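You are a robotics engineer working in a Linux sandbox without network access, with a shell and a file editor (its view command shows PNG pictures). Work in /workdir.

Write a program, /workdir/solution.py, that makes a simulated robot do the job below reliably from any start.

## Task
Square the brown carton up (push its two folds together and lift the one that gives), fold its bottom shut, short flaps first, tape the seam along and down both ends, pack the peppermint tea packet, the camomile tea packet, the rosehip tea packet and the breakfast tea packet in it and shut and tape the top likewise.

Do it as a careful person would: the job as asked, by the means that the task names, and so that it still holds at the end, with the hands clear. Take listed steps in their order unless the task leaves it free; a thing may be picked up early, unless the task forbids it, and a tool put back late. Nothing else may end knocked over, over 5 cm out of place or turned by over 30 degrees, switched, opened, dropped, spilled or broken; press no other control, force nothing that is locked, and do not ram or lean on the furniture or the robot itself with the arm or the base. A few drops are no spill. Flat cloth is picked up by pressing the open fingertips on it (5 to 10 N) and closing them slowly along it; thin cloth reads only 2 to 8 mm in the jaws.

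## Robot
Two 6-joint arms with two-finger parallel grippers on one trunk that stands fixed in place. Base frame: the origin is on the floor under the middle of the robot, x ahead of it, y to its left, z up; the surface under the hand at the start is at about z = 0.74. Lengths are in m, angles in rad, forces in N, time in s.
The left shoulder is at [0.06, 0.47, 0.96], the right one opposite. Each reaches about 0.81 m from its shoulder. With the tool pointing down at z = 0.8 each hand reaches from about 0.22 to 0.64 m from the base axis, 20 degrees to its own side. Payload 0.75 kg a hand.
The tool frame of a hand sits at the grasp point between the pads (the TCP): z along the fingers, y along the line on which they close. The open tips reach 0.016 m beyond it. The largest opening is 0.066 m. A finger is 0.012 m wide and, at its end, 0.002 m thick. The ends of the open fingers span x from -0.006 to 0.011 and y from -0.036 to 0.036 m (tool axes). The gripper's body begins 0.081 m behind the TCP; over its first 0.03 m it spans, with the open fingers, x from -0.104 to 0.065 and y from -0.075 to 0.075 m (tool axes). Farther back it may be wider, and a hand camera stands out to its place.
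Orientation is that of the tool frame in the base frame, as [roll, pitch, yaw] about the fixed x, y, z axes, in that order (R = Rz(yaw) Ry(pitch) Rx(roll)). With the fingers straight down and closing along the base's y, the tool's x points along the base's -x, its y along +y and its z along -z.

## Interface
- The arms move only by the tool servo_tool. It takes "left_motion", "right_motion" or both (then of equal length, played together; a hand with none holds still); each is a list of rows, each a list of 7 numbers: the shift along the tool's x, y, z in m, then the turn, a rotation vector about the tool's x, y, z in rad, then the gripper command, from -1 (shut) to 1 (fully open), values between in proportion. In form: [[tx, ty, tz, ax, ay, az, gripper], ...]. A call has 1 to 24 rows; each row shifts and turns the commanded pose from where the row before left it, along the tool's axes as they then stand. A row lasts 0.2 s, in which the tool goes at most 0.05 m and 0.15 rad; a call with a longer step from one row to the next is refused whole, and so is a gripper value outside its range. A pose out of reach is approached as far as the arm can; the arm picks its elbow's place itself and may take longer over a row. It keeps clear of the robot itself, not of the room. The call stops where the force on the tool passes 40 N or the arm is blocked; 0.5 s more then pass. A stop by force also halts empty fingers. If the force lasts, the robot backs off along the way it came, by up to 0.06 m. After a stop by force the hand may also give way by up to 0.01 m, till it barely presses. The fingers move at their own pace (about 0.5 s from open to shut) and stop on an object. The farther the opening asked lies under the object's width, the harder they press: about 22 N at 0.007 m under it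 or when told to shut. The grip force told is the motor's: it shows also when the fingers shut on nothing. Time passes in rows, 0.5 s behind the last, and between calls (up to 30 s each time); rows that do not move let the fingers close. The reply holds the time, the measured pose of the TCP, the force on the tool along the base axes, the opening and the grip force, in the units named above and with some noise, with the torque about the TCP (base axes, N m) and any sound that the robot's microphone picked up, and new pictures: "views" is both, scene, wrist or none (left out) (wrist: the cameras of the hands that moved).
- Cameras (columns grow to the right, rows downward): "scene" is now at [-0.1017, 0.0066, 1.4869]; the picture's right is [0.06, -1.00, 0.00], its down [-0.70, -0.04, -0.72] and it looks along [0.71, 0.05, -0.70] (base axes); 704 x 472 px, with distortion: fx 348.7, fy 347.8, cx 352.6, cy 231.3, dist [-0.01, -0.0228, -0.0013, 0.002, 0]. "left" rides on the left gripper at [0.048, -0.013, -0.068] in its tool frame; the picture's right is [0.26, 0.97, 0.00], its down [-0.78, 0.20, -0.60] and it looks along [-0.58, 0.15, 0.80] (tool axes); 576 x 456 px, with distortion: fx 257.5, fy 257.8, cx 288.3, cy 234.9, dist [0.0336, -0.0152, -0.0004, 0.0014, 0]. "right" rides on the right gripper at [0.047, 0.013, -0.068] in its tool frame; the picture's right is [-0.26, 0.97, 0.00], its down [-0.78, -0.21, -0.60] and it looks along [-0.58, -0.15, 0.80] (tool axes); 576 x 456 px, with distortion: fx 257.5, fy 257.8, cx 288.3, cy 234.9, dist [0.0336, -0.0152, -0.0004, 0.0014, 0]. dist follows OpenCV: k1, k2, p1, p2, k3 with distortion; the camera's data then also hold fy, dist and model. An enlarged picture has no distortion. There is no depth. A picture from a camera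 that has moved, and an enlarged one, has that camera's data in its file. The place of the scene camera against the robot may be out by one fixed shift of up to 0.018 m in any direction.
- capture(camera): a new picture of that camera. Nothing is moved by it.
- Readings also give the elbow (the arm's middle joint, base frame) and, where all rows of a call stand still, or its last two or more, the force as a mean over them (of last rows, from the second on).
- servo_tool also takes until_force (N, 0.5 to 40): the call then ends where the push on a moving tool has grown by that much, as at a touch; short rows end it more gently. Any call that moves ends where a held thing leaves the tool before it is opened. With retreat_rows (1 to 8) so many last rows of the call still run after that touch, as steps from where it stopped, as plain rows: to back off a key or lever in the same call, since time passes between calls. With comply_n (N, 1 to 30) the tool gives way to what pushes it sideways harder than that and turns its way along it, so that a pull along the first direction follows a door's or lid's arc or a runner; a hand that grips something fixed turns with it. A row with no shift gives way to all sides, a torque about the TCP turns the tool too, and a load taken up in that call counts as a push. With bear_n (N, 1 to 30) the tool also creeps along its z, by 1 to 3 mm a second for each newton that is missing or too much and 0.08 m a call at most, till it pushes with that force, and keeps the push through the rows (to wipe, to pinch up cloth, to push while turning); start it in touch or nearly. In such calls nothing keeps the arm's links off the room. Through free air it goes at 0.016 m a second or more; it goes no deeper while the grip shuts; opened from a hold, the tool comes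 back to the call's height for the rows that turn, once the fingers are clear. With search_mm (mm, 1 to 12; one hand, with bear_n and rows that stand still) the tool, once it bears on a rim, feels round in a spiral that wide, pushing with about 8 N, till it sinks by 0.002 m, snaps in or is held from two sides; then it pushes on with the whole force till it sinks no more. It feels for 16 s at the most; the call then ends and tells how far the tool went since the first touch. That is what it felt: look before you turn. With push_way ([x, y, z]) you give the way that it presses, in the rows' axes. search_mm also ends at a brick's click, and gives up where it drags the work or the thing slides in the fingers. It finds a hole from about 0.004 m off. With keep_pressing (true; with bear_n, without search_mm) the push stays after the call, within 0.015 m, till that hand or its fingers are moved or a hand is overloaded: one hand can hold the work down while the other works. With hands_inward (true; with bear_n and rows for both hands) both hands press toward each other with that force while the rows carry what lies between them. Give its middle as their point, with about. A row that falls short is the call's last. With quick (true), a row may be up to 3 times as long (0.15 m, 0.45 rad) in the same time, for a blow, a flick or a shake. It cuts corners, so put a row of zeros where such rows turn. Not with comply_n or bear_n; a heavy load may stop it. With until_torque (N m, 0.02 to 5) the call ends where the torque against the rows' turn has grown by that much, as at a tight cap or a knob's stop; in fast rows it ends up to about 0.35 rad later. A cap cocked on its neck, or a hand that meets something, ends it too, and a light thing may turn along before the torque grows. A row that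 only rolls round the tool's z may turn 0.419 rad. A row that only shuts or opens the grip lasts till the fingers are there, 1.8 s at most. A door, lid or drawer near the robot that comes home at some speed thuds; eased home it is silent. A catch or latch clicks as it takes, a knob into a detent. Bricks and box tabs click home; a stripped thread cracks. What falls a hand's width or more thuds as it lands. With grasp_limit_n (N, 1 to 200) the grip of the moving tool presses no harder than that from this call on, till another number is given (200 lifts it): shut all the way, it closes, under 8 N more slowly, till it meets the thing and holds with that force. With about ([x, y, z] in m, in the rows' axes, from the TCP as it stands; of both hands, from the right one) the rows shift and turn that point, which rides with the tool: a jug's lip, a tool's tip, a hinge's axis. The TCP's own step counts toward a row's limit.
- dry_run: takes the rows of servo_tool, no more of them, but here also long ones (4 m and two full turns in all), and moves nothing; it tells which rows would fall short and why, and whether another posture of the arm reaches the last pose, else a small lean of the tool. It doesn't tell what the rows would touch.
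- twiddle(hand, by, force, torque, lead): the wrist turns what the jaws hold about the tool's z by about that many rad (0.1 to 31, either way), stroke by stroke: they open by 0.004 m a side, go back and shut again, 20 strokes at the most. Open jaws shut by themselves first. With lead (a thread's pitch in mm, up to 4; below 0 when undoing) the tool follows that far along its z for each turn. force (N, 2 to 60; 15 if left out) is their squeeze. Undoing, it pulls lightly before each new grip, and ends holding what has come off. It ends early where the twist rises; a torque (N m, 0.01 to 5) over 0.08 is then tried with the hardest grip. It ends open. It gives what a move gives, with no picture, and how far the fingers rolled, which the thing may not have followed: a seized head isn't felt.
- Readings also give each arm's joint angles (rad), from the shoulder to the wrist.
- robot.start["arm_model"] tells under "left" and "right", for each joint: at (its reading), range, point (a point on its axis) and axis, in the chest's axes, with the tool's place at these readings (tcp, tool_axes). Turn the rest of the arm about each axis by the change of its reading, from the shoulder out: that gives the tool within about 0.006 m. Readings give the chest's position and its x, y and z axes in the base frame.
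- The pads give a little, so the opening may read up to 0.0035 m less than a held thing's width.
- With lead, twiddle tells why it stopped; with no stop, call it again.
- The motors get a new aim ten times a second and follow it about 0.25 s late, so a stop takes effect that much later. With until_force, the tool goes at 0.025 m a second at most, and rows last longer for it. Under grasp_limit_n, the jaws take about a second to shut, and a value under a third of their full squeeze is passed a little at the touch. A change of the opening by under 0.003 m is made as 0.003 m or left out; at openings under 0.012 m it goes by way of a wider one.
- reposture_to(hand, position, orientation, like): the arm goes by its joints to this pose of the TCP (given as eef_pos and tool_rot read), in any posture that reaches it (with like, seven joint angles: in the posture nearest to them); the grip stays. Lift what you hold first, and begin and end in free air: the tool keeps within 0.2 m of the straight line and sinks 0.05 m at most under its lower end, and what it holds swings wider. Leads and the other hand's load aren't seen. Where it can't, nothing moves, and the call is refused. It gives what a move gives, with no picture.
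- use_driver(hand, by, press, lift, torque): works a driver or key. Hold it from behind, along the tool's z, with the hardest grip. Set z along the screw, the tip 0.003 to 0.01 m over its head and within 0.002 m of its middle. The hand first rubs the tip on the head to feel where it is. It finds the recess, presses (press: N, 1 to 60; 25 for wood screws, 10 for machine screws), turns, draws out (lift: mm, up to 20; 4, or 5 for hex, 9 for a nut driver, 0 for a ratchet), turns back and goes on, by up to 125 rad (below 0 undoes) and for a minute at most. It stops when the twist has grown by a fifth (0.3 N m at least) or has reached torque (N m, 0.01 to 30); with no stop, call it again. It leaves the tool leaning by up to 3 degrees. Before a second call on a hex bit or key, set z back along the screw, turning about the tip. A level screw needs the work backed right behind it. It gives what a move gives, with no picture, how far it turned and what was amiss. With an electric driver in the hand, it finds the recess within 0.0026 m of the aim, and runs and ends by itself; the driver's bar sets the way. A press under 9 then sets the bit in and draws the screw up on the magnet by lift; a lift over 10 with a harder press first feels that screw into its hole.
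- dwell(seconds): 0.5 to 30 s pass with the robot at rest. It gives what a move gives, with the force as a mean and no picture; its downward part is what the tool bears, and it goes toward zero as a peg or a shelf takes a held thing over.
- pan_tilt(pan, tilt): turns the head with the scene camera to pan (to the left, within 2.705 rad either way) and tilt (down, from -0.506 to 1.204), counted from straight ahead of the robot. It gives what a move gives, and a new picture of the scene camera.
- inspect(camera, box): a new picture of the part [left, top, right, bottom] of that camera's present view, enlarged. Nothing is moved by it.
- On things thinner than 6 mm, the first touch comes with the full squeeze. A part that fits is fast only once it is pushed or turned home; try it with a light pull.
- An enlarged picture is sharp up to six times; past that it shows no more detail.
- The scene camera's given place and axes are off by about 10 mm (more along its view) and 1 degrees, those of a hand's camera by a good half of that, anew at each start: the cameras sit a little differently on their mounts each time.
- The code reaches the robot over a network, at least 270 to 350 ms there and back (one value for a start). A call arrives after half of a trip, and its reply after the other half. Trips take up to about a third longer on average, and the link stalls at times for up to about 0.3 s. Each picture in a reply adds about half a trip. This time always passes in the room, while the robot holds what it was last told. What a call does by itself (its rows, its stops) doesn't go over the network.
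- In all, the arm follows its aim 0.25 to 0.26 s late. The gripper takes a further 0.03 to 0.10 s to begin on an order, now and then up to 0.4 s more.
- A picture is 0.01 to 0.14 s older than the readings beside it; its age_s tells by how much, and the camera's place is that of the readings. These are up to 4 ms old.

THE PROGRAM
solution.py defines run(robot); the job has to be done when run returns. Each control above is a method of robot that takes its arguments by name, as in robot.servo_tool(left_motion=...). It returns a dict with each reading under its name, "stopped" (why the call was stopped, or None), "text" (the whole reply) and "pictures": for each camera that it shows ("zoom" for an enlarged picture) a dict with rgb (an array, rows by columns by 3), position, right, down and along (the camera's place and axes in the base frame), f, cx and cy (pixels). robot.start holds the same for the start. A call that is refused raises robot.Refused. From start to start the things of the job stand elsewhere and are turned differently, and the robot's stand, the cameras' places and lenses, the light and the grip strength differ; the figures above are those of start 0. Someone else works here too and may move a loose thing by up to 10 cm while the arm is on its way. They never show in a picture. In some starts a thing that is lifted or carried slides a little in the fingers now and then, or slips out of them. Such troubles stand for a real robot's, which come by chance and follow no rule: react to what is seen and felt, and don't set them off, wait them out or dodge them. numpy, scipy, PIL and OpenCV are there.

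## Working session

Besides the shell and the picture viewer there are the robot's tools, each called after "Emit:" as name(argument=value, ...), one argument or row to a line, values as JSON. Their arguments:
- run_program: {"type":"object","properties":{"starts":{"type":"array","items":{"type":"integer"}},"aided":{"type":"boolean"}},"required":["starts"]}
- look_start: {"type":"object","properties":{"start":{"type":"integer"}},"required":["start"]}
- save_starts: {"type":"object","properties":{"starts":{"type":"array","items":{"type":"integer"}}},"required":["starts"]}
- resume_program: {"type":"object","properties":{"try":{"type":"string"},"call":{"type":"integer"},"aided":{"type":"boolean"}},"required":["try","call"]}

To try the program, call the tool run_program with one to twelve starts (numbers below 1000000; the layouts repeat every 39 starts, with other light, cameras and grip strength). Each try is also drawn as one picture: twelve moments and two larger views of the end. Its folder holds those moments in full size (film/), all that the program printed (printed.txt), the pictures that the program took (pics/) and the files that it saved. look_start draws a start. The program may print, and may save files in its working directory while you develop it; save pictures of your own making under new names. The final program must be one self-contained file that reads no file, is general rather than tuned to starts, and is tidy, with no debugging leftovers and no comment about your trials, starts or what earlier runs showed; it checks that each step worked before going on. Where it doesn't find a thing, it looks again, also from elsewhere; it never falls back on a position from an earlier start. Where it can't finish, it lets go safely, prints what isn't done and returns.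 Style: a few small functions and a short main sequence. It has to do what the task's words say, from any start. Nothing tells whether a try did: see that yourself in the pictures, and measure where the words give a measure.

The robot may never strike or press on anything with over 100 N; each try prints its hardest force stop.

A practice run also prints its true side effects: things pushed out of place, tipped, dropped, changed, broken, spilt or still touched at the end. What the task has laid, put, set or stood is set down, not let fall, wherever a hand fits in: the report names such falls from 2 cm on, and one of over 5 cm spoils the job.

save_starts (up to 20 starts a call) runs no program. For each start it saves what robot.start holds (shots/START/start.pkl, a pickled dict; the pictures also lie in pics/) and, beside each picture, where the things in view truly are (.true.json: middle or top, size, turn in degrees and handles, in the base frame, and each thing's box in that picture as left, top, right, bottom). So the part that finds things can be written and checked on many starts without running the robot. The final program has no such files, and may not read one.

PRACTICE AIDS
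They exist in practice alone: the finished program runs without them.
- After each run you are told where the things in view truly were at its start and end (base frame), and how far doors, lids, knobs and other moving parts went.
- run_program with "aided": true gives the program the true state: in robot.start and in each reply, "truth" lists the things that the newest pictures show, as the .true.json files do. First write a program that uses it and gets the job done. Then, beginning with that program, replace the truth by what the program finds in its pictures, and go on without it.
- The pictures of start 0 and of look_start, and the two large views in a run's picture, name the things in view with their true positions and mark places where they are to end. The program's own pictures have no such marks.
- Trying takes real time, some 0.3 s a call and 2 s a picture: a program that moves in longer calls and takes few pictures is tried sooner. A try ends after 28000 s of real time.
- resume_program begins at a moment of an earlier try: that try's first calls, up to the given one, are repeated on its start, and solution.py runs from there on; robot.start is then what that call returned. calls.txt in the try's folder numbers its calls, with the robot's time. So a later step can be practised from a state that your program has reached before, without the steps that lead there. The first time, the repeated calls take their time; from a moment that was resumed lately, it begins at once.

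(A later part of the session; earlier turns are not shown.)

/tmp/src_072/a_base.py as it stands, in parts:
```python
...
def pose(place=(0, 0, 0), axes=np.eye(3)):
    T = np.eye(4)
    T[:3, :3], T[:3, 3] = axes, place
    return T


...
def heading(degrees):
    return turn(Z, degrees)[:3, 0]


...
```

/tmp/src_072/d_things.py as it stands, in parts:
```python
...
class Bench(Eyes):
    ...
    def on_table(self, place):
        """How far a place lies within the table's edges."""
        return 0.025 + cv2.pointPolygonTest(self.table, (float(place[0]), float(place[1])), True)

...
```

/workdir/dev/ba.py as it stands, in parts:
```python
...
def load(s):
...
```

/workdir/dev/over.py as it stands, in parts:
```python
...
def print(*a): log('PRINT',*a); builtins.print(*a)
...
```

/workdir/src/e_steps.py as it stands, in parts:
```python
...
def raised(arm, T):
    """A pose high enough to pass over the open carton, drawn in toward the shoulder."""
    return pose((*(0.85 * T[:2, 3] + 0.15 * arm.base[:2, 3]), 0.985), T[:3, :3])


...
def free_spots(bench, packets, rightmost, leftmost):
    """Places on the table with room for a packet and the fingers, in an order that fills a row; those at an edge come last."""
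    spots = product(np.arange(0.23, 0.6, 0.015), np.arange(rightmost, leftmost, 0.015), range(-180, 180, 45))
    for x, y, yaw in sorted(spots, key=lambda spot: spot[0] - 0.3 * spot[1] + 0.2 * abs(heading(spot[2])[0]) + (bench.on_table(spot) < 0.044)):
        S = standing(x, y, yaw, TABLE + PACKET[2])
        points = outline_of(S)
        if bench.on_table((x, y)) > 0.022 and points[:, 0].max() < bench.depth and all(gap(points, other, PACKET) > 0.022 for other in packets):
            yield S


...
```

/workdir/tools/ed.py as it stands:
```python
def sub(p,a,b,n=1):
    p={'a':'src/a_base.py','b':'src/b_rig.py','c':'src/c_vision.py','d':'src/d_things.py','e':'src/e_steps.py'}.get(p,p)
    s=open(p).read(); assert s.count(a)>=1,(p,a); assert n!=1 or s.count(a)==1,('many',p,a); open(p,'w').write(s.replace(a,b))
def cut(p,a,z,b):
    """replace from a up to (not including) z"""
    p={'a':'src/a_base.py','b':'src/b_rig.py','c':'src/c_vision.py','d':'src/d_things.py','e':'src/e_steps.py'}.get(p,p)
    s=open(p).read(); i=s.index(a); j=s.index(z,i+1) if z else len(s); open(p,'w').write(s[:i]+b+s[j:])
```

```bash
cd /workdir && cat src/b_rig.py && sed -n 95,230p src/a_base.py
```

```text
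class Rig:
    """The robot, moved in true coordinates."""

    def __init__(self, robot):
        self.robot, self.reply, self.rips = robot, robot.start, 0
        self.left, self.right = self.arms = Arm("left", 1), Arm("right", -1)
        self.adopt()

    def call(self, control, **arguments):
        try:
            reply = getattr(self.robot, control)(**arguments)
        except self.robot.Refused as refusal:
            raise Refusal(f"{control} was refused: {refusal}")
        self.rips += len(re.findall(r"\brip\b", reply["text"]))
        if "left_eef_pos" in reply:
            self.reply = reply
        if reply.get("stopped") or "out of reach" in reply["text"]:
            self.adopt()
            raise Trouble(f"a move was stopped: {reply['stopped'] or 'out of reach'}")
        return reply

    def readings(self, arm):
        return np.delete(self.reply[arm.name + "_joint angles"], 2)

    def where(self, arm):
        return arm.tool(self.readings(arm) + arm.offsets) @ arm.frame

    def miss(self, arm):
        return (self.where(arm) - arm.goal)[:3, 3]

    def width(self, arm):
        return self.reply[arm.name + "_width"]

    def holds(self, arm):
        return arm.grip == SHUT and self.width(arm) > 0.001

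    def adopt(self):
        """Go on from where the arms stand."""
        for arm in self.arms:
            arm.joints, arm.aim, arm.push = self.readings(arm) + arm.offsets, arm.nominal(self.readings(arm)), np.zeros(3)

    def drive(self, states, views="none"):
        """Take the arms through lists of joint angles and pushes, keeping step."""
        rows = {arm: [] for arm in states}
        for moment in zip(*states.values()):
            aims = {arm: arm.advance(*state) for arm, state in zip(states, moment)}
            count = max(steps_needed(arm.aim, aim, 0.049, 0.147) for arm, aim in aims.items())
            for arm, aim in aims.items():
                stops = [between(arm.aim, aim, i / count) for i in range(count + 1)]
                rows[arm] += [[*to_six(inv(A) @ B).tolist(), float(arm.grip)] for A, B in zip(stops, stops[1:])]
                arm.aim = aim
        for k in range(0, max(map(len, rows.values())), 24):
            self.call("servo_tool", views="none" if rows[arm][k + 24:] else views,
                      **{arm.name + "_motion": rows[arm][k:k + 24] for arm in states})

    def reposture(self, arm, q):
        """Have the robot itself turn the joints to new angles, and tell whether it did."""
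        before = arm.joints, arm.aim
        arm.aim = arm.advance(q, np.zeros(3))
        try:
            self.call("reposture_to", hand=arm.name, position=arm.aim[:3, 3].tolist(), like=np.insert(arm.command(), 2, 0).tolist(),
                      orientation=Rotation.from_matrix(arm.aim[:3, :3]).as_euler("xyz").tolist())
        except Refusal:
            arm.joints, arm.aim = before
            return False
        return True

    def sweep(self, postures, views="none"):
        """Turn all joints to new angles: by rows, except where a wrist is nearly straight."""
        count = max(max(steps_needed(arm.tool(arm.joints), arm.tool(q), 0.04, 0.12), int(np.abs(q - arm.joints).max() / 0.11))
                    for arm, q in postures.items())
        ways = [(*arch(arm.joints, q, count), q) for arm, q in postures.items()]
        for straight, moments in groupby(zip(*ways), lambda moment: min(abs(q[4]) for q in moment) < 0.3):
            stretches = dict(zip(postures, zip(*moments)))
            if not (straight and all(self.reposture(arm, stretch[-1]) for arm, stretch in stretches.items())):
                self.drive({arm: [(q, np.zeros(3)) for q in stretch] for arm, stretch in stretches.items()}, views)

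    def rest(self, *arms):
        busy = [arm for arm in arms or self.arms if not np.allclose(arm.joints, REST)]
        if busy:
            self.sweep(dict.fromkeys(busy, REST))

    def reset(self, *arms):
        """Rest the arms, and bring the pose that the robot counts its rows from into line with the one counted here."""
        self.rest(*arms)
        for arm in arms:
            self.reposture(arm, REST)

    def approach(self, plans):
        """Bring each hand to the beginning of the first of its lists of goals that suits the arm, and return their rest."""
        chosen = {arm: arm.choose(choices) for arm, choices in plans.items()}
        require(all(chosen.values()), "the work is out of an arm's reach")
        for arm, (goals, _) in chosen.items():
            arm.grip = arm.grip if goals[0].grip is None else goals[0].grip
        self.sweep({arm: q for arm, (_, q) in chosen.items()})
        return {arm: goals[1:] for arm, (goals, _) in chosen.items()}

    def go(self, arm, *goals, **options):
        self.move({arm: goals}, **options)

    def move(self, paths, part=slice(None), speed=0.045, tolerance=0.016):
        """Lead the working frames in straight lines through a part of their goals, and see that they get there."""
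        moments = list(zip(*(as_goals(goals[part]) for goals in paths.values())))
        states = {arm: [(arm.joints, arm.push)] for arm in paths}
        for goals in moments:
            extend(states, goals, speed)
            grips = {arm: goal.grip for arm, goal in zip(paths, goals) if goal.grip not in (None, arm.grip)}
            if grips or goals is moments[-1]:
                self.drive({arm: way[1:] for arm, way in states.items()})
                states = {arm: way[-1:] for arm, way in states.items()}
                for arm in paths:
                    require(np.linalg.norm(self.miss(arm)) < tolerance, f"the {arm.name} hand is not where it was sent")
                for arm, grip in grips.items():
                    arm.grip = grip
                if grips:
                    self.drive({arm: states[arm] * 3 for arm in grips})


def arch(start, end, count):
    """Even steps between two postures, with the upper arm raised on the way the more, the farther the wrist turns."""
    steps = np.linspace(start, end, count + 1)
    steps[:, 1] -= 0.1 * min(np.abs(end - start)[3:].sum(), 3.5) * np.sin(np.linspace(0, np.pi, count + 1))
    return steps[1:]


def extend(states, goals, speed):
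    """Add a straight way to each arm's states: at the given speed where a hand pushes, else faster and with a pause."""
    starts = [Goal(arm.tool(way[-1][0]) @ arm.frame, None, way[-1][1]) for arm, way in states.items()]
    pushing = any(np.any(goal.push) for goal in (*starts, *goals))

    def rows(speed):
        return max(max(steps_needed(start.pose, goal.pose, speed * 0.2, 0.1), int(np.linalg.norm(goal.push - start.push) / 3))
                   for start, goal in zip(starts, goals))

    count = rows(speed) if pushing else max(rows(0.13), min(rows(speed), 4))
    for (arm, way), start, goal in zip(states.items(), starts, goals):
        for part in np.minimum(1, np.arange(1, count + 2 - pushing) / count):
            q = arm.nearest(between(start.pose, goal.pose, part), way[-1][0])
            require(np.abs(q - way[-1][0]).max() < 0.7, f"the {arm.name} wrist would have to flip over")
            way.append((q, start.push + (goal.push - start.push) * part))


    return np.degrees(np.arctan2(T[1, 0], T[0, 0]))


# ---------------------------------------------------------------- arms

LINKS = np.array([[0, 0, 0], [0.0596, 0, 0.3], [0, 0, 0.2], [0, 0, 0.1], [0, 0, 0.1048], [0, 0, 0.095]])
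MASSES = np.array([0, 0.8, 0.5, 0.4, 0.55, 0.2])
LOWEST = np.array([-3.054, -1.815, 0.035, -3.054, -1.833, -3.054])
HIGHEST = np.array([3.054, 1.222, 3.107, 3.054, 2.199, 3.054])
STIFFNESS = np.array([85, 280, 250, 48, 72, 10.0])        # N m per rad
SAG = np.radians([0, 0.148, 0.15, 1.2, 0.45, 0])          # rad per N m of the arm's own weight
FRICTION = np.radians([0.25, 0.5, 0.43, 0.15, 0.1, 0.38])  # rad by which a joint trails its command
TIPS = shift(z=0.016)
SHUT, OPEN, EMPTY = -1.0, 1.0, (0.0, np.zeros(3))
REST = np.array([-0.3, -0.4, 1.9, 0.0, 1.6, 0.0])

# A goal of an arm's working frame, the gripper command to give on arrival, and the force to put on the world there.
Goal = namedtuple("Goal", "pose grip push", defaults=(None, np.zeros(3)))


def as_goals(goals):
    return [goal if isinstance(goal, Goal) else Goal(goal) for goal in goals]


def opening(width):
    """The gripper command for a width."""
    return min(OPEN, width / 0.033 - 1)


def spin(axis, angle):
    c, s = np.cos(angle), np.sin(angle)
    return np.array([[c, 0, s], [0, 1, 0], [-s, 0, c]] if axis == 1 else [[c, -s, 0], [s, c, 0], [0, 0, 1]])


class Arm:
    """Kinematics of one arm, the errors of its joint readings, and what it was last told."""

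    def __init__(self, name, side):
        self.name, self.side = name, side
        self.shoulder = shift(0.06, 0.47 * side, 0.96)
        self.base = self.shoulder       # where the shoulder truly is
        self.offsets = np.zeros(6)      # true joint angles less the readings
        self.mount = None               # the camera in the tool frame
        self.frame = TIPS               # the working frame in the tool frame
        self.load = EMPTY               # weight held, and its middle in the working frame
        self.ways_back = []             # by which to put that back if a step fails
        self.joints = self.aim = None
        self.grip, self.push, self.drift = OPEN, np.zeros(3), np.zeros(6)

    def links(self, q):
        place, axes, points, hinges = self.base[:3, 3], self.base[:3, :3], [], []
        for axis, angle, link in zip((2, 1, 1, 2, 1, 2), q, LINKS):
            sign = 1 if axis == 1 else -self.side
            points.append(place)
            hinges.append(sign * axes[:, axis])
            axes = axes @ spin(axis, sign * angle)
            place = place + axes @ link
        return pose(place, axes), np.array(points), np.array(hinges)

    def tool(self, q):
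        return self.links(q)[0]

    def nominal(self, q):
        """The tool's pose as the robot reckons it."""
        return self.shoulder @ inv(self.base) @ self.tool(q)

    def postures(self, T):
        """The joint angles, within their limits, that put the working frame at T."""
        T = inv(self.base) @ T @ inv(self.frame)
        wrist = T[:3, 3] - T[:3, 2] * LINKS[4:, 2].sum()
        upper, crank, fore = np.linalg.norm(LINKS[1]), np.arctan2(*LINKS[1, ::2]), LINKS[2:4, 2].sum()
        cosine = (wrist @ wrist - upper ** 2 - fore ** 2) / (2 * upper * fore)
        if abs(cosine) > 0.985:
            return []
        bend, swing = np.arccos(cosine), np.arctan2(wrist[1], wrist[0])
        lift = np.arctan2(np.hypot(*wrist[:2]), wrist[2]) - np.arctan2(fore * np.sin(bend), upper + fore * cosine)
        M = (spin(2, swing) @ spin(1, lift + bend)).T @ T[:3, :3]
        found = [np.array([-self.side * swing, lift - crank, bend + crank,
                           -self.side * np.arctan2(f * M[1, 2], f * M[0, 2]), f * np.arccos(np.clip(M[2, 2], -1, 1)),
                           -self.side * np.arctan2(f * M[2, 1], -f * M[2, 0])]) for f in (1, -1)]
        return [q for q in found if self.leeway(q) > 0]

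    def leeway(self, q):
        return np.minimum(q - self.offsets - LOWEST, HIGHEST + self.offsets - q).min() - 0.04

    def nearest(self, T, q):
        found = self.postures(T)
        require(found, f"the work is out of the {self.name} arm's reach")
        return min(found, key=lambda other: np.abs(other - q).max())

    def command(self):
        """The joint command under which the soft arm rests where it is meant to."""
        T, points, hinges = self.links(self.joints)
        work = T @ self.frame
        middles = (points + np.r_[points[1:], [T[:3, 3]]]) / 2
        own = [hinges[j] @ np.cross(MASSES[j:] @ (middles[j:] - points[j]), -9.81 * Z) for j in range(6)]
        moments = np.cross(work[:3, 3] - points, self.push) + np.cross(apply(work, self.load[1]) - points, self.load[0] * Z)
        return self.joints - self.offsets + (moments * hinges).sum(1) / STIFFNESS - SAG * own + FRICTION * self.drift

    def advance(self, q, push):
        """Take on the next joint angles and push, and return the pose to ask of the robot for them."""
        self.drift = np.clip(self.drift + (q - self.joints) / 0.001, -1, 1)
        self.joints, self.push = q, push
        return self.nominal(self.command())

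    @property
    def goal(self):
        return self.tool(self.joints) @ self.frame

    def ease(self, poses, q):
        """How far a way keeps the joints from limits, sudden turns and straightening; below 0 if it cannot be gone."""
        path = [q]
        try:
            for A, B in zip(poses, poses[1:] + poses[-1:]):
                for part in np.linspace(0, 1, steps_needed(A, B, 0.04, 0.13), endpoint=False):
                    path.append(self.nearest(between(A, B, part), path[-1]))
        except Trouble:
            return -1.0
        _, _, elbow, _, wrist, _ = np.abs(path).min(0)
        return min(self.leeway(path) - 0.01, elbow - 0.41, wrist - 0.12, 0.6 - np.abs(np.diff(path, axis=0)).max())

    def onward(self, choices):
        """Of several lists of goals, the first that the arm follows with ease from where it is."""
        return max(map(as_goals, choices), key=lambda goals: min(0.2, self.ease([self.goal, *(goal.pose for goal in goals)], self.joints)))

    def choose(self, choices):
        """Of several lists of goals, the first that the arm follows with ease, and the posture to begin it in."""
        best = 0.0, None
        for goals in map(as_goals, choices):
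            for q in sorted(self.postures(goals[0].pose), key=lambda q: -q[4]):
                best = max(best, (self.ease([goal.pose for goal in goals], q), (goals, q)), key=lambda entry: entry[0])
                if best[0] > 0.2:
                    return best[1]
        return best[1]
```

```bash
cd /workdir && ls -d */072* ; D=$(ls -d */072_start38); ls $D; tail -30 $D/log.txt | cut -c1-220; cat $D/printed.txt | tail
```

```text
runs/072_start1
runs/072_start12
runs/072_start14
runs/072_start15
runs/072_start20
runs/072_start25
runs/072_start26
runs/072_start27
runs/072_start30
runs/072_start33
runs/072_start35
runs/072_start38
calls.txt
film
film.png
fit022_ok.jpg
fit023_ok.jpg
fit024_ok.jpg
fit025_ok.jpg
fit026_ok.jpg
fit027_ok.jpg
fit028_ok.jpg
fit029_ok.jpg
fit030_ok.jpg
fit031_ok.jpg
fit032_ok.jpg
fit033_ok.jpg
fit048_ok.jpg
fit063_ok.jpg
fit073_ok.jpg
fit074_ok.jpg
fit075_ok.jpg
fit076_bad.jpg
fit077_ok.jpg
fit078_ok.jpg
fit079_ok.jpg
fit093_ok.jpg
fit100_ok.jpg
fit101_ok.jpg
fit102_ok.jpg
fit103_ok.jpg
fit104_ok.jpg
fit105_ok.jpg
fit128_ok.jpg
fit129_ok.jpg
fit141_ok.jpg
fit147_ok.jpg
fit155_ok.jpg
fit156_ok.jpg
fit158_ok.jpg
fit180_ok.jpg
fit181_ok.jpg
fit194_ok.jpg
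fit216_ok.jpg
fit221_ok.jpg
fit222_ok.jpg
fit223_ok.jpg
fit224_ok.jpg
fit225_ok.jpg
fit242_ok.jpg
fit246_ok.jpg
fit247_ok.jpg
fit248_ok.jpg
fit249_ok.jpg
fit265_ok.jpg
fit282_ok.jpg
fit299_ok.jpg
log.txt
pics
printed.txt
solution.py
st0.pkl
st104.pkl
st128.pkl
st140.pkl
st146.pkl
st154.pkl
st21.pkl
st220.pkl
st224.pkl
st23.pkl
st241.pkl
[247] see packet ('camomile tea',) 429,272,143  true 431,274,142.0 
[248] see packet ('rosehip tea',) 293,150,46  true 296,153,46.0 
[249] see packet ('breakfast tea',) 334,262,88  true 336,264,-91.0 
[252] L1380/1361/906/890 l:259,219,788 e=-0,1,0 w=62 F=1,0,2 | box 379,71,790,0.0,t90 bb90 bw92 fb90 lb90 lw88 rb90 rw88
[254] L1380/1361/906/890 l:258,219,762 e=-1,1,-1 w=62 F=0,-1,2 
[257] L1380/1361/906/892 l:258,219,761 e=-1,1,-2 w=46 F=-0,-1,6 
[258] L1380/1361/909 l:259,218,820 e=-0,-0,-3 w=46 F=0,1,-4 | box 379,71,790,0.0,t90 bb90 fb90 lb90 lw88 rb90 rw88
   [259] >> ['heard: thud', 'stopped in row 4 (left hand): the held thing left the tool; the commanded pose is now the measured one']
[259] L1380/1361 l:241,239,911 e=0,0,0 w=0 F=-1,1,-1 | box 379,71,790,0.0,t90 bb90 fb90 lb90 lw88 rb90
TROUBLE at [1558, 1380, 1361, 329, 1496, 339, 283, 1477, 249]
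PRINT pack: a move was stopped: stopped in row 4 (left hand): the held thing left the tool; the commanded pose is now the measured one
[260] L1408 l:242,237,915 e=1,-3,3 w=0 F=0,-0,-3 
[261] L1409 l:241,238,1045 e=-0,-1,4 w=0 F=-0,0,-3 | box 379,71,790,0.0,t90 bw92 fb90 lb90 lw88 rw88
[265] see carton  379,-6,-0 (0, 0, 0, 0)  box 379,71,790,0.0,t90 
[267] inside ['pep'] 0 
[268] inside ['pep', 'cam', 'ros', 'bre'] 0 
TROUBLE at [1558, 1380, 1359, 918, 1512, 776, 718]
PRINT pack: the peppermint tea is nowhere to be seen
[282] see carton  378,-6,0 (0, 0, 0, 0)  box 379,71,790,0.0,t90 
[284] inside ['pep'] 0 
[285] inside ['pep', 'cam', 'ros', 'bre'] 0 
TROUBLE at [1558, 1380, 1359, 918, 1512, 776, 718]
PRINT pack: the peppermint tea is nowhere to be seen
[299] see carton  379,-6,0 (0, 0, 0, 0)  box 379,71,790,0.0,t90 
[301] inside ['pep'] 0 
[302] inside ['pep', 'cam', 'ros', 'bre'] 0 
TROUBLE at [1558, 1380, 1359, 918, 1512, 776, 718]
PRINT pack: the peppermint tea is nowhere to be seen
PRINT Not done: pack the tea; shut and tape the top; put the tape gun back (the peppermint tea is nowhere to be seen).
END 315
lay ready: the rosehip tea has been moved
pack: a move was stopped: stopped in row 4 (left hand): the held thing left the tool; the commanded pose is now the measured one
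pack: the peppermint tea is nowhere to be seen
pack: the peppermint tea is nowhere to be seen
pack: the peppermint tea is nowhere to be seen
Not done: pack the tea; shut and tape the top; put the tape gun back (the peppermint tea is nowhere to be seen).
```

```bash
cd /workdir && cat src/d_things.py
```

```text
# ---------------------------------------------------------------- the things and their shapes

LENGTH, WIDTH, FLAP = 0.1115, 0.076, 0.076    # half the carton's length and width; the depth of a flap
ON_FLAPS, UPRIGHT = 0.908, 0.836              # height of the upper hinges, standing on open flaps or on the bottom
OPENINGS = 2, 14, 26, 38, 50, 62, 72, 82
FLAP_STATES = (0, 0, 0, 0), (40, 0, 40, 0), (88, 20, 88, 0), (88, 45, 88, 0), (88, 45, 88, 45), (90, 90, 90, 90)
PACKETS = {"peppermint tea": "green", "camomile tea": "yellow", "rosehip tea": "red", "breakfast tea": "blue"}
PACKET = np.array([0.042, 0.024, 0.019])      # half sizes
GUN_LEVEL, PINCH = TABLE + 0.029, np.array([-0.045, -0.0165, -0.01])
ROLL, ROLLER, HANDLE = shift(0.0375, 0.0075), shift(0.1415, -0.0505), shift(-0.0885, -0.0165)
LEAD = ROLLER @ turn(Z, -30) @ shift(-0.02)     # the tape between the roll and the roller


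def standing(x, y, yaw, z=TABLE):
    return shift(x, y, z) @ turn(Z, yaw)


def block(T, half):
    return apply(T, np.array(list(product((-1, 1), repeat=3))) * half)


def carton_shape(B, depth, shear=0, flaps=(0, 0, 0, 0)):
    """The walls and the upper flaps. B lies level with the upper hinges, its x along the seam."""
    across = WIDTH * heading(90 - shear)
    rim = np.array([a * LENGTH * X + b * across for a, b in ((1, -1), (1, 1), (-1, 1), (-1, -1))]) * [1.01, 1.015, 1]
    solids = [np.r_[rim, rim - depth * Z]]
    for k, angle in enumerate(flaps):
        ends = rim[[k, k - 3]] + 0.004 * (k % 2) * Z
        solids.append(np.r_[ends, ends - FLAP * lean(heading(90 * k), angle)])
    return [apply(B, points) for points in solids]


def lying(flat, angle):
    """The frame B, bottom flaps foremost, of a carton that lies on its front wall and is opened by an angle."""
    return flat @ shift(0, -0.044, 0.002) @ turn(X, 90) @ pose(WIDTH * heading(angle))


def gun_shape(G):
    roll = [0.055 * heading(angle) + z * Z for angle in range(0, 360, 15) for z in (-0.026, 0.026)]
    return [apply(G @ ROLL, roll), block(G @ HANDLE, (0.065, 0.011, 0.017))]


def gap(points, T, half):
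    """The distance from a block to the nearest of the points."""
    return np.linalg.norm(np.maximum(np.abs(apply(inv(T), points)) - half, 0), axis=1).min()


def shows_tape(view, B, places, contrast):
    """Whether the carton's colour at each of these places differs from that to either side, or is lost in glare."""
    pixels = view.pixels(apply(B, np.array(places)[:, None] + np.outer((-0.01, 0.01, -0.046, 0.046), Y)))
    colours = cv2.remap(cv2.blur(view.rgb, (7, 7)), pixels.astype(np.float32), None, cv2.INTER_LINEAR) + 0.02
    strip, sides = colours[:, :2].mean(1), colours[:, 2:].mean(1)
    return np.all((np.linalg.norm(np.log(strip / sides), axis=1) > contrast) | (strip[:, 0] > view.rgb[..., 0].max()))


def packed_along(view, B, *names):
    """The places along the open carton where these packets show in it."""
    mask = sum(view.coloured(PACKETS[name]) for name in names)
    line = np.array([(0, y, TABLE + 0.044 - UPRIGHT) for y in np.linspace(-0.06, 0.02, 20)])
    return [x for x in np.arange(-0.1, 0.1, 0.002) if view.share(mask, apply(B, line + x * X)) > 0.25]


class Bench(Eyes):
    """Finds the things on the table, and keeps the places where they are worked on."""

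    def __init__(self, rig):
        super().__init__(rig)
        self.seen, self.doubted, self.obstacles, self.packed = {}, np.zeros(3), [], []
        self.flat_place = self.station = self.packing_place = self.gun_home = self.gun_place = self.depth = None

    def on_table(self, place):
        """How far a place lies within the table's edges."""
        return 0.025 + cv2.pointPolygonTest(self.table, (float(place[0]), float(place[1])), True)

    def seek(self, name, sight, half):
        """Find a thing in a close view of its last place or, failing that, of where a wide view shows it."""
        def attempt(view):
            try:
                return sight(view)
            except Trouble:
                return None

        for view in chain([None], self.wide_views()):
            rough = attempt(view) if view else self.seen.get(name)
            found = rough and (attempt(self.zoom(rough.middle, half)) or (view and rough))
            if found:
                self.seen[name] = found
                return found.variant, found.figures
        raise Trouble(f"the {name} is nowhere to be seen")

    def expect(self, name, T):
        self.seen[name] = self.seen[name]._replace(middle=T[:3, 3])

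    def confirm(self, name):
        """See that a thing has not been moved since it was found. A doubt that a fresh look has dispelled is not raised again."""
        _, _, middle, marks, margin = self.seen[name]
        view = self.zoom(middle, 0.04 + np.ptp(marks, axis=0).max())
        colour, bared = view.coloured("any") & (view.value > 0.35), view.share(view.plain, marks)
        moved = bared > 0.06 and (view.share(colour, margin) > 0.06 or bared > 2 * view.share(colour, marks))
        if moved and np.linalg.norm(middle - self.doubted) > 0.003:
            self.doubted = middle
            raise Trouble(f"the {name} has been moved")

    def lying_carton(self, skew=24, openings=OPENINGS):
        """The pose of the carton's front wall on the table, and the angle by which the carton is opened."""
        def sight(view):
            def front_wall(angle, x, y, yaw):
                middle = WIDTH * heading(angle)
                return standing(*hits(view.place, apply(inv(view.place), (x, y, TABLE)), TABLE + middle[1])[:2], yaw) @ shift(-middle[0])

            def shape(angle, *figures):
                return carton_shape(lying(front_wall(angle, *figures), angle), ON_FLAPS - TABLE, 90 - angle)

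            place, _ = view.patch("card", TABLE, lambda place: self.on_table(place) > -0.02, 0.02)
            guesses = [(*place[:2], yaw - 90) for yaw in range(-skew, skew + 1, 8)]
            found = view.sight(view.coloured("card"), shape, guesses, (0.012, 0.012, 5), openings)
            flat = front_wall(found.variant, *found.figures)
            dark = view.value < 0.8 * cv2.medianBlur(np.clip(view.value * 128, 0, 255).astype(np.uint8), 21) / 128
            slots = [view.share(dark, apply(flat, list(product(u + np.arange(-6, 7) * 0.001, np.linspace(-0.1, 0.1, 40), [0.009]))))
                     for u in (2 * WIDTH - LENGTH, LENGTH)]
            return found._replace(figures=flat @ standing(2 * WIDTH, 0, 180, 0) if found.variant == 2 and slots[1] > slots[0] else flat)

        return self.seek("carton", sight, 0.33)[::-1]

    def carton(self, height):
        """The frame B of the standing carton, and the angles of its upper flaps as far as its outline tells."""
        def shape(flaps, x, y, yaw, shear):
            return carton_shape(standing(x, y, yaw, height), height - TABLE, shear * (height == ON_FLAPS and not flaps[1]), flaps)

        def sight(view):
            place, _ = view.patch("card", height - 0.04, lambda place: self.on_table(place) > -0.02, 0.02)
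            guesses = [(*place[:2], yaw, 0) for yaw in range(-105, 75, 15)]
            return view.sight(view.coloured("card") | view.coloured("tape"), shape, guesses, (0.015, 0.015, 8, 4), FLAP_STATES)

        flaps, (x, y, yaw, _) = self.seek("carton", sight, 0.32)
        return standing(x, y, yaw, height), flaps

    def packet(self, name):
        def shape(_, x, y, yaw):
            return [block(standing(x, y, yaw, TABLE + PACKET[2] + 0.004), PACKET - 0.004 * Z)]

        def sight(view):
            place, mask = view.patch(PACKETS[name], TABLE + 0.03, lambda place: place[1] > -0.24 and self.on_table(place) > -0.07, 0.0006)
            glare = view.plain & grown(view.value > 1.22, 1)
            return view.sight(np.maximum(mask, 0.3 * glare), shape, [(*place[:2], yaw) for yaw in range(0, 180, 15)], (0.008, 0.008, 10))

        self.seek(name, sight, 0.12)
        return self.last_packet(name)

    def last_packet(self, name):
        return standing(*self.seen[name].figures, TABLE + PACKET[2])

    def gun(self):
        def shape(_, x, y, yaw):
            return gun_shape(standing(x, y, yaw, GUN_LEVEL))

        def sight(view):
            place, _ = view.patch("red", TABLE + 0.05, lambda place: place[1] < -0.24 and self.on_table(place) > -0.1, 0.001)
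            guesses = [(*(standing(*place[:2], yaw) @ inv(part))[:2, 3], yaw) for yaw in range(-180, 180, 12) for part in (ROLL, HANDLE)]
            return view.sight(view.coloured("red") | view.coloured("tape"), shape, guesses, (0.008, 0.008, 6))

        return standing(*self.seek("tape gun", sight, 0.24)[1], GUN_LEVEL)

    def held_gun(self, expected):
        """The pose of the gun, held with its nose down, after it has settled between the fingers."""
        def slipped(along, across, droop):
            return expected @ shift(along, 0, across) @ turned_about(ROLL[:3, 3], Y, droop)

        def shape(_, *figures):
            return gun_shape(slipped(*figures)) + [block(slipped(*figures) @ LEAD, (0.03, 0.008, 0.024))]

        view = self.zoom(expected[:3, 3], 0.27)
        return slipped(*view.sight(view.coloured("red") | view.coloured("tape"), shape, [(0, 0, 0)], (0.006, 0.006, 4)).figures)
```

```bash
cd /workdir && for f in $(grep -l "held thing left" runs/*/log.txt); do echo "== $f"; grep -B2 -A1 -m1 "held thing left" $f | cut -c1-150; done; python3 - <<'E'
import pickle
L=pickle.load(open('dev/layouts.pkl','rb'))
print(type(L)); 
x=L[38]; print(x.keys() if hasattr(x,'keys') else x)
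E
```

```text
== runs/021_start28/log.txt
[ 0.985  0.346  1.282  0.321  1.089 -2.251]
[ 0.001 -0.345  2.109  0.532  1.4   -0.091]
   [50] >> ['stopped (right hand): the held thing left the tool; the commanded pose is now the measured one']
== runs/061_start26/log.txt
[37] L897/866/846 l:669,260,766 e=1,-0,3 w=46 F=-10,2,1 | lw2
[38] L897/866/848 l:667,261,812 e=-2,1,-6 w=46 F=1,0,-4 
   [40] >> ['stopped in row 5 (left hand): the held thing left the tool; the commanded pose is now the measured one']
[40] L897/866 l:410,330,782 e=0,0,0 w=31 F=-1,-1,5 
== runs/067_start32/log.txt
[52] L941/910/889/883 l:504,-17,765 e=2,-3,6 w=49 F=-5,7,2 
[53] L941/910/891 l:501,-14,809 e=-2,-0,-5 w=48 F=0,0,-4 
   [54] >> ['stopped in row 18 (left hand): the held thing left the tool; the commanded pose is now the measured one']
[54] L941/910 l:475,154,775 e=0,0,0 w=0 F=0,-1,1 
== runs/070_start12/log.txt
PRINT seal: the work is out of an arm's reach
[221] L1371/1359 r:522,-480,882 e=-2,-2,-5 w=22 F=1,-0,-6 
   [224] >> ['stopped in row 3 (right hand): the held thing left the tool; the commanded pose is now the measured one']
[224] L1371/1362 r:524,-478,828 e=0,0,0 w=0 F=-0,0,-0 
== runs/070_start17/log.txt
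[293] L1259 r:352,-268,1004 e=1,3,0 w=22 F=5,3,0 
[294] L1260 l:355,11,1014 e=-1,-3,-3 w=0 F=4,-5,-2 | box 428,-58,864,144.0,t90 bb90 bw92 fb90 lb90 lw88 rb90 rw88
   [297] >> ['heard: thud', 'stopped in row 12 (right hand): the held thing left the tool; the commanded pose is now the measured one']
TROUBLE at [1523, 1394, 1262, 1233, 325, 1468, 306, 283, 1442, 249]
== runs/070_start2/log.txt
[435] L1259 r:352,-267,931 e=3,4,-1 w=22 F=5,2,-2 
[436] L1260 l:351,14,943 e=-0,-0,-3 w=0 F=4,-4,-3 | box 423,-45,790,-31.0,t90 bb90 bt90 bw92 fb90 ft90 lb90 lt90 lw88 rt90
   [440] >> ['stopped in row 4 (right hand): the held thing left the tool; the commanded pose is now the measured one']
[440] L1262/1233 r:503,-598,763 e=0,0,0 w=0 F=-1,-0,0 | box 423,-45,790,-31.0,t90 bw92 rb90 rt90 rw88
== runs/070_start26/log.txt
[41] L947/916/895/889 l:670,261,766 e=0,1,3 w=46 F=-10,2,2 
[42] L947/916/897 l:666,261,812 e=-3,1,-6 w=46 F=-0,1,-4 
   [43] >> ['stopped in row 8 (left hand): the held thing left the tool; the commanded pose is now the measured one']
[43] L947/916 l:580,283,815 e=0,0,0 w=0 F=-2,0,0 
== runs/070_start29/log.txt
[279] L1244/1214/895/887 r:523,-507,747 e=-1,-2,0 w=43 F=-5,0,2 | bb90 bt2 bw92 fb90 lb90 lw88
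[282] L1244/1214/895/889 r:524,-508,747 e=-1,-2,-0 w=22 F=-5,0,4 
   [283] >> ['stopped in row 5 (right hand): the held thing left the tool; the commanded pose is now the measured one']
[283] L1244/1214/897 r:527,-504,842 e=0,0,0 w=0 F=-1,0,-1 
== runs/071_start12/log.txt
[159] confirm tap 5 0 80
[161] L1277/1264/1233/906/892 r:524,-484,748 e=2,-0,1 w=22 F=-5,0,2 
   [162] >> ['stopped in row 5 (right hand): the held thing left the tool; the commanded pose is now the measured one']
[162] L1277/1264/1233/909 r:526,-482,842 e=0,0,0 w=0 F=-1,-0,-1 | bb90 bt2 bw93 fb88 lb90 lw87
== runs/071_start17/log.txt
[87] L958/927/906/892 l:462,82,763 e=-1,-2,0 w=46 F=2,-3,6 
[88] L958/927/909 l:461,84,812 e=-2,-0,-6 w=46 F=0,0,-4 
   [89] >> ['stopped in row 4 (left hand): the held thing left the tool; the commanded pose is now the measured one']
[89] L958/927 l:445,179,814 e=0,0,0 w=0 F=0,1,-1 
== runs/071_start24/log.txt
[171] L1285 r:345,-267,1004 e=0,1,-0 w=22 F=5,4,0 
[172] L1286 l:351,15,1017 e=-0,-1,-1 w=0 F=4,-4,-2 | box 421,-53,864,143.0,t90 bb90 bw93 fb90 lb90 lw87 rb90 rw87
   [175] >> ['heard: thud', 'stopped in row 12 (right hand): the held thing left the tool; the commanded pose is now the measured one']
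TROUBLE at [1554, 1425, 1288, 1252, 325, 1499, 306, 283, 1473, 249]
== runs/072_start1/log.txt
[58] L958/927/906/892 l:463,-5,768 e=-0,-4,5 w=46 F=0,1,2 
[59] L958/927/909 l:460,-2,818 e=-2,-1,0 w=46 F=3,-2,-4 
   [61] >> ['stopped in row 13 (left hand): the held thing left the tool; the commanded pose is now the measured one']
[61] L958/927 l:366,284,781 e=0,0,0 w=0 F=1,-2,4 
== runs/072_start38/log.txt
[257] L1380/1361/906/892 l:258,219,761 e=-1,1,-2 w=46 F=-0,-1,6 
[258] L1380/1361/909 l:259,218,820 e=-0,-0,-3 w=46 F=0,1,-4 | box 379,71,790,0.0,t90 bb90 fb90 lb90 lw88 rb90 rw88
   [259] >> ['heard: thud', 'stopped in row 4 (left hand): the held thing left the tool; the commanded pose is now the measured one']
[259] L1380/1361 l:241,239,911 e=0,0,0 w=0 F=-1,1,-1 | box 379,71,790,0.0,t90 bb90 fb90 lb90 lw88 rb90
<class 'dict'>
dict_keys(['table', 'T', 'carton', 'gun'])
```

```bash
cd /workdir && cat tools/m.sh; cat tools/mock2.py | head -150
```

```text
#!/bin/bash
# only layouts with findings, at most ~2500 chars; full output in /tmp/mock.txt
cd /workdir; python3 tools/mock2.py "$@" > /tmp/mock.txt 2>&1
python3 - <<'P'
import re
t=open('/tmp/mock.txt').read(); out=''
for b in re.split(r'\n(?=\d+ t=)',t):
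    l=b.strip().split('\n')
    l=[re.sub(r'noarc\w+ ?|x[lr][a-z]{4} ?','',x) for x in l]
    if len(l)>1: out+=l[0].split()[0]+': '+' '.join(x.strip() for x in l[1:]).replace("the work is out of an arm's reach",'reach')[:150]+'\n'
print(out[:2500])
P
import os,sys,builtins,traceback,pickle,time,glob
os.environ['OMP_NUM_THREADS']=os.environ['OPENBLAS_NUM_THREADS']='1'
os.chdir('/workdir'); SRC=''.join(open(f).read() for f in sorted(glob.glob('src/*.py'))); open('/tmp/sol.py','w').write(SRC)
exec(compile(SRC,'/tmp/sol.py','exec')); SH=dict(globals()); exec(open('dev/shapes.py').read().replace('d=0.008','d=0.014'),SH)
LAY=pickle.load(open('dev/layouts.pkl','rb')); GUNS={11:(.43,-.42,0),24:(.47,-.55,5),31:(.5,-.45,0)}
CHECK=os.environ.get('CHECK','1')=='1'; UPTO=os.environ.get('UPTO'); W={}
class Fake:
    class Refused(Exception): pass
    def __init__(s,n): s.t=0; s.start=pickle.load(open(f'shots/{n}/start.pkl','rb'))
    def __getattr__(s,n):
        def f(**k): s.t+=0.9+0.2*len(k.get('left_motion',k.get('right_motion',[]))); return dict(s.start,text='rip',stopped=None)
        return f
_rd=Rig.readings; Rig.readings=lambda s,a:(_rd(s,a) if a.joints is None else a.joints-a.offsets)
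Rig.width=lambda s,a: 0.046 if a.load[0]==.3 else (0.022 if W['step'] in('seal','take_gun','begin_strip') else 0.002) if a.grip==SHUT else (a.grip+1)*.033
def note(k,v,lim):
    if v<lim: ln=[f.lineno for f in traceback.extract_stack() if f.filename=='/tmp/sol.py' and f.name not in('go','move','reposture','drive','sweep','approach','rest','reset','pick_up','grasp')][-1]; key=(W['step'],k); W['bad'][key]=min(W['bad'].get(key,(9e9,0)),(round(v*1000),ln))
_dr=Rig.drive
def drive(s,states,views='none'):
    sweep=sys._getframe(1).f_code.co_name=='sweep'; n=len(next(iter(states.values()))); ap,bg=SH['arm_pts'],SH['boxgap']
    L=s.right if s.right.load[0]==.3 or (W['held'] and W['held'][2] is s.right) else s.left
    if L.load[0]==.3 and L.grip==SHUT and not W['held'] and W['P']:
        k=min(W['P'],key=lambda k:np.linalg.norm((W['P'][k]-L.goal)[:3,3])); W['held']=(k,inv(L.goal)@W['P'].pop(k),L)
    elif L.grip!=SHUT and W['held']:
        k,T,_=W['held']; W['held']=None
        if W['step']!='pack' or any(f.name=='make_room' for f in traceback.extract_stack()): W['P'][k]=L.goal@T; W['log'].append(f"{k[:3]}{'R'*(L.side<0)}>({W['P'][k][0,3]:.2f},{W['P'][k][1,3]:.2f})t{np.degrees(np.arccos(min(1,-L.goal[2,2]))):.0f}")
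    if W['step']=='lay_ready' and s.right in states:
        on=[s.right.tool(q) for q,p in states[s.right] if p[2]<-5.9]
        if on: W['flat']=on[-1]@inv(on[0])@W['flat']; W['log'].append('drag%d'%len(states))
    for k in range(0,n,2) if CHECK else ():
        P={a:ap(a,states[a][k][0] if a in states else a.joints,a.grip) for a in s.arms}
        if not any(np.allclose(a.joints,REST) and a not in states for a in s.arms): 
            g=SH['gap'](*P.values()); note('arms',g,.009)
            if g<.025 and os.environ.get('ARMS'):
                (p,r),(q,t)=P.values(); d=np.linalg.norm(p[:,None]-q,axis=2)-r[:,None]-t; i,j=np.unravel_index(d.argmin(),d.shape); TL,TR=[a.tool(states[a][k][0] if a in states else a.joints) for a in s.arms]
                builtins.print([f.lineno for f in traceback.extract_stack() if f.filename=='/tmp/sol.py'][2:4],round(g*1000),'L',(apply(inv(TL),p[i])*1000).round(),'R',(apply(inv(TR),q[j])*1000).round(),'box',(apply(inv(W['box']),p[i])*1000).round() if W['box'] is not None else '')
        if W['step']=='stand_up' and s.right.load[0] and s.right.grip==SHUT:
            W.setdefault('inh',inv(s.right.tool(s.right.joints))@lying(W['flat'],83)); Q=apply(s.right.tool(states[s.right][k][0])@W['inh'],SH['boxpts']((-.113,-.078,-.16),(.113,.078,.08))); P[s.right]=np.vstack([P[s.right][0],Q]),np.r_[P[s.right][1],np.zeros(len(Q))]
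        for a in states:
            h=a.name[0]+'_'; A=P[a]; note(h+'table',(A[0][:,2]-A[1])[16:].min()-TABLE+.045*(a.load[0]>3 and not sweep),.001); note(h+'board',bg(A,np.eye(4),(-1,-1,0),(.19,1,.833)),.006)
            if W['leaf'] is not None: note(h+'leaf',bg(A,W['leaf'],(0,-.21,0),(.01,.21,.303)),.015)
            if a.load[0]<1.5 and (sweep or W['step'] not in('seal','take_gun','begin_strip')): note(h+'gun',min(bg(A,W['G'],(-.015,-.045,-.03),(.09,.06,.03)),bg(A,W['G'],(-.155,-.03,-.03),(0,0,.02)),bg(A,W['G'],(0,-.063,-.03),(.154,0,.03))),.01)
            if W['P']: note(h+'packet',min(bg((A[0][80*(not sweep):],A[1][80*(not sweep):]),p,-PACKET,PACKET) for p in W['P'].values()),.003)
            if sweep and W['box'] is not None and W['step']!='stand_up': note(h+'box',bg(A,W['box'],(-.113,-.078,-.1),(.113,.078,.006 if W['shut'] else .08)),.01)
            if W['step']=='pack': note('tube',min(bg(A,*b) for b in SH['panels'](W['box'],(0,)*4).values()),.003)
    for a in states:
        Q=np.array([a.joints]+[q for q,_ in states[a]])
        if not sweep: note(a.name[0]+'_j5',np.abs(Q[:,4]).min(),.15)
        elif Q[0,4]*Q[-1,4]<0: W['cross']+=1
    return _dr(s,states,views)
Rig.drive=drive
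def calibrate(rig,b): 
    W['rng']=g=np.random.default_rng(JIT*100+W['n'])
    if JIT: b.assume(g.uniform(-1,1,42)*np.r_[np.zeros(6),np.tile(np.r_[.035,.006,.006,np.repeat([.085,0,0,.007,.008],3)],2)])
    rig.reset(*rig.arms); b.table=W['table']
def seen(b,n,T): W['pics']+=1; b.seen[n]=Sighting(None,(T[0,3],T[1,3],yaw_of(T)),T[:3,3],None,None); return T
Bench.gun=lambda b:seen(b,'tape gun',W['G']); Bench.packet=lambda b,n:seen(b,n,W['P'][n]); Bench.held_gun=lambda b,e:e
def pic(*a,**k): W['pics']+=1; return True
Bench.confirm=Bench.hand=Bench.zoom=pic
shows_tape=lambda *a:W.get('taped')
def packed_along(v,B,*n): return [1]*9*(n[0] not in W['P'])
_pu=pick_up
def pick_up(rig,b,name,arm,*a):
    r=_pu(rig,b,name,arm,*a); c=arm.choose(arm.ways_back)
    if not c: W['log'].append('\n   NOBACK '+name[:4]+W['step'])
    elif len(c[0])==2: W['log'].append('noarc'+name[:3])
    if 'gun' in name: W['taped']=True
    return r
JIT=int(os.environ.get('JIT',0))
def jit(T,d=.007,a=3): return T@standing(*W['rng'].uniform(-1,1,3)*(d,d,a),0) if JIT else T
def lc(b,*a):
    seen(b,'carton',W['flat']); W['nl']=W.get('nl',0)+(W['step']=='square_up'); return W['flat'],83 if W['nl']>1 else 2
Bench.lying_carton=lc
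_ex=Bench.expect
def ex(b,n,T):
    if n=='carton': W['at']=jit(T,.01,5); W['shut']=W['taped']=False
Bench.expect=ex
def ca(b,h):
    W['box']=seen(b,'carton',pose((*W['at'][:2,3],h),W['at'][:3,:3])); W['shut']=sys._getframe(1).f_code.co_name in('begin_strip','turn_over') or W.get('taped'); return W['box'],(90,)*4 if W['shut'] else (0,)*4
Bench.carton=ca
_ap=Rig.approach
def approach(s,plans):
    plans={a:list(c) for a,c in plans.items()}
    for a,cs in plans.items():
        if os.environ.get('WHY') and (not a.choose(cs) or os.environ['WHY']==W['step']):
            for c in cs[:4]: builtins.print(W['step'],a.name,' | '.join(','.join(f'{v:.1f}' for v in q[0][[0,3,4,5]]) if (q:=a.postures(getattr(g,'pose',g))) else 'X' for g in c))
    return _ap(s,plans)
Rig.approach=approach
_sg=slide_gun
def slide_gun(rig,b,s,e):
    old=W['step']; W['step']='take_gun'; _sg(rig,b,s,e); W['step']=old; W['G']=e; W['log'].append('gun%+.2f,%+.0f'%((e-s)[0,3],yaw_of(inv(s)@e)))
_rp=Rig.reposture
def rp(s,a,q):
    if q[4]*a.joints[4]<0: W['log'].append('x'+a.name[0]+W['step'][:4])
    return _rp(s,a,q)
Rig.reposture=rp
class Done(Exception): pass
def persist(rig,arms,step,*a):
    if step.__name__==UPTO: raise Done
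    old=W['step']; W['step']=step.__name__
    if W['step'] in('stand_up','turn_over'):
        for k,P in W['P'].items():
            if gap(outline_of(P),a[1].station if W['step']=='stand_up' else a[1].packing_place,BOX)<.008: W['log'].append(f"\n   INWAY {W['step']} {k}")
    try: return (calibrate if step.__name__=='calibrate' else step)(*a)
    except Trouble as e:
        W['log'].append(f"\n   FAIL {step.__name__} {a[2:3]} {e} {[f.lineno for f in traceback.extract_tb(e.__traceback__)][1:]}")
        for x in rig.arms: x.joints=REST.copy(); x.aim=x.nominal(REST); x.frame=TIPS; x.load=EMPTY; x.push=np.zeros(3); x.grip=OPEN
        if step.__name__ in('stand_up','turn_over'): W['at']=a[1].station if step.__name__=='stand_up' else a[1].packing_place
        W['nl']=2*(step.__name__!='lay_ready')
    finally: W['step']=old
print=lambda *a:None
def one(n):
    L=LAY[n]; T=L['T']; tp=lambda k,z:standing(*T[k]['centre'][:2],T[k]['yaw'],z); t0=time.time()
    W.clear(); W.update(n=n,bad={},log=[],held=None,box=None,shut=False,pics=0,cross=0,step='',table=L['table'],P={k:tp(k+' packet',.759) for k in PACKETS},
      flat=tp('brown carton',TABLE) if 'brown carton' in T else L['carton'],G=tp('red tape gun',GUN_LEVEL) if 'red tape gun' in T else L.get('gun',standing(*GUNS.get(n,(0,0,0)),GUN_LEVEL)),
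      leaf=tp('leaflet',TABLE)@turn(Z,90)@shift(-.0965)@turn(Y,29) if 'leaflet' in T else None)
    f=Fake(n)
    try: run(f)
    except Done: pass
    except Exception: W['log'].append(''.join(l for l in traceback.format_exc().splitlines(True) if '^^' not in l)[-700:])
    return f"{n} t={f.t:.0f} pics={W['pics']} x={W['cross']} cpu={time.time()-t0:.0f} "+' '.join(W['log'])+'\n   '*bool(W['bad'])+' '.join(f'{s[:7]}:{k}={v}@{l}' for (s,k),(v,l) in W['bad'].items())
if __name__=='__main__':
    from multiprocessing import Pool
    with Pool(2) as p:
        for r in p.imap(one,list(map(int,sys.argv[1:])) or range(39)): builtins.print(r,flush=True)
```

```bash
cd /workdir && python3 - <<'E'
exec(open('tools/ed.py').read())
sub('e','''    """A pose high enough to pass over the open carton, drawn in toward the shoulder."""
    return pose((*(0.85 * T[:2, 3] + 0.15 * arm.base[:2, 3]), 0.985), T[:3, :3])''',
'''    """A pose high enough to pass over the open carton, drawn toward the middle of the arm's side of the table."""
    return pose((*(0.55 * T[:2, 3] + 0.45 * np.array([0.41, 0.22 * arm.side])), 0.985), T[:3, :3])''')
sub('e','''in an order that fills a row; those at an edge come last."""
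    spots = product(np.arange(0.23, 0.6, 0.015), np.arange(rightmost, leftmost, 0.015), range(-180, 180, 45))
    for x, y, yaw in sorted(spots, key=lambda spot: spot[0] - 0.3 * spot[1] + 0.2 * abs(heading(spot[2])[0]) + (bench.on_table(spot) < 0.044)):''',
'''in an order that fills a row; those near an edge come last."""
    def rank(spot):
        return spot[0] - 0.3 * spot[1] + 0.2 * abs(heading(spot[2])[0]) + 20 * max(0, 0.08 - bench.on_table(spot))

    for x, y, yaw in sorted(product(np.arange(0.23, 0.6, 0.015), np.arange(rightmost, leftmost, 0.015), range(-180, 180, 45)), key=rank):''')
E
time tools/m.sh; grep -o '[a-z]\{3\}R\?>([^)]*)t[0-9]*' /tmp/mock.txt | tr '\n' ' ' | cut -c1-3000; python3 - <<'E'
import pickle,numpy as np
L=pickle.load(open('/workdir/dev/layouts.pkl','rb'))
for n in range(0,39,3):
    t=L[n]['table'].reshape(-1,2); print(n,t.min(0).round(2),t.max(0).round(2))
E
```

```text
36: INWAY turn_over rosehip tea ros>(0.38,0.19)t43 gun-0.05,-18

ros>(0.32,0.39)t0 pep>(0.39,0.40)t0 pep>(0.30,0.30)t0 ros>(0.38,0.30)t25 cam>(0.30,0.30)t0 ros>(0.30,0.18)t25 bre>(0.38,0.30)t0 pep>(0.38,0.17)t0 pep>(0.39,0.40)t0 bre>(0.32,0.34)t12 cam>(0.39,0.34)t0 pep>(0.30,0.15)t0 ros>(0.47,0.34)t25 cam>(0.32,0.44)t0 pep>(0.39,0.44)t0 ros>(0.47,0.45)t0 pep>(0.32,0.44)t0 ros>(0.39,0.45)t0 cam>(0.30,0.34)t0 pep>(0.30,0.22)t0 ros>(0.38,0.34)t25 cam>(0.30,0.24)t0 bre>(0.38,0.23)t0 ros>(0.45,0.25)t28 pep>(0.48,0.15)t0 bre>(0.39,0.29)t25 pep>(0.47,0.30)t0 ros>(0.47,0.18)t34 pep>(0.36,0.40)t0 pep>(0.32,0.40)t0 ros>(0.39,0.40)t12 cam>(0.47,0.40)t0 bre>(0.48,0.31)t0 pep>(0.42,0.43)t0 bre>(0.50,0.46)t12 cam>(0.32,0.25)t0 bre>(0.39,0.25)t25 ros>(0.47,0.25)t0 pep>(0.30,0.16)t24 pep>(0.32,0.40)t0 bre>(0.38,0.30)t0 cam>(0.45,0.30)t0 ros>(0.47,0.17)t0 pep>(0.30,0.24)t0 ros>(0.36,0.40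)t25 ros>(0.30,0.30)t0 cam>(0.38,0.30)t0 bre>(0.45,0.30)t0 pep>(0.48,0.21)t0 pep>(0.39,0.30)t0 rosR>(0.33,0.09)t25 ros>(0.47,0.29)t0 cam>(0.32,0.45)t0 bre>(0.30,0.33)t0 pep>(0.39,0.45)t0 ros>(0.47,0.44)t0 cam>(0.30,0.44)t0 pep>(0.30,0.29)t0 ros>(0.48,0.44)t0 cam>(0.35,0.39)t0 pep>(0.42,0.40)t0 ros>(0.50,0.40)t42 ros>(0.30,0.34)t0 pep>(0.30,0.15)t0 cam>(0.30,0.34)t0 bre>(0.31,0.22)t25 ros>(0.38,0.34)t0 pepR>(0.33,0.11)t34 pep>(0.38,0.22)t0 cam>(0.30,0.16)t12 bre>(0.36,0.34)t0 pep>(0.44,0.34)t0 pep>(0.32,0.30)t0 cam>(0.39,0.29)t0 ros>(0.30,0.18)t24 ros>(0.47,0.34)t25 cam>(0.50,0.22)t0 pep>(0.54,0.34)t25 cam>(0.32,0.30)t0 ros>(0.39,0.30)t12 pep>(0.47,0.29)t0 bre>(0.36,0.40)t25 pep>(0.36,0.28)t0 ros>(0.30,0.19)t0 pep>(0.47,0.16)t0 cam>(0.30,0.45)t0 ros>(0.30,0.32)t0 ros>(0.38,0.44)t0 pep>(0.30,0.22)t0 cam>(0.45,0.17)t0 ros>(0.36,0.18)t24 breR>(0.36,0.08)t25 bre>(0.33,0.31)t0 pep>(0.30,0.19)t0 cam>(0.47,0.25)t0 ros>(0.48,0.16)t0 bre>(0.35,0.28)t24 cam>(0.30,0.46)t0 ros>(0.30,0.34)t0 pep>(0.38,0.49)t0 cam>(0.30,0.29)t0 pep>(0.30,0.15)t0 ros>(0.38,0.29)t25 bre>(0.31,0.19)t0 pep>(0.38,0.19)t0 cam>(0.45,0.19)t0 rosR>(0.33,0.07)t0 ros>(0.38,0.19)t43 bre>(0.41,0.29)t12 pep>(0.42,0.17)t12 ros>(0.48,0.30)t42 pep>(0.32,0.30)t0 bre>(0.30,0.18)t25 ros>(0.47,0.16)t12 
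0 [ 0.25 -0.75] [0.7  0.46]
3 [ 0.29 -0.59] [0.7  0.46]
6 [ 0.25 -0.7 ] [0.7 0.5]
9 [ 0.25 -0.85] [0.7  0.36]
12 [ 0.34 -0.72] [0.7  0.54]
15 [ 0.24 -0.84] [0.7  0.36]
18 [ 0.25 -0.84] [0.7  0.36]
21 [ 0.29 -0.73] [0.7  0.46]
24 [ 0.24 -0.64] [0.7  0.41]
27 [ 0.24 -0.84] [0.7  0.36]
30 [ 0.24 -0.68] [0.7 0.5]
33 [ 0.24 -0.9 ] [0.7 0.3]
36 [ 0.24 -0.9 ] [0.7  0.25]
real	2m8.903s
user	4m8.897s
sys	0m0.182s
```

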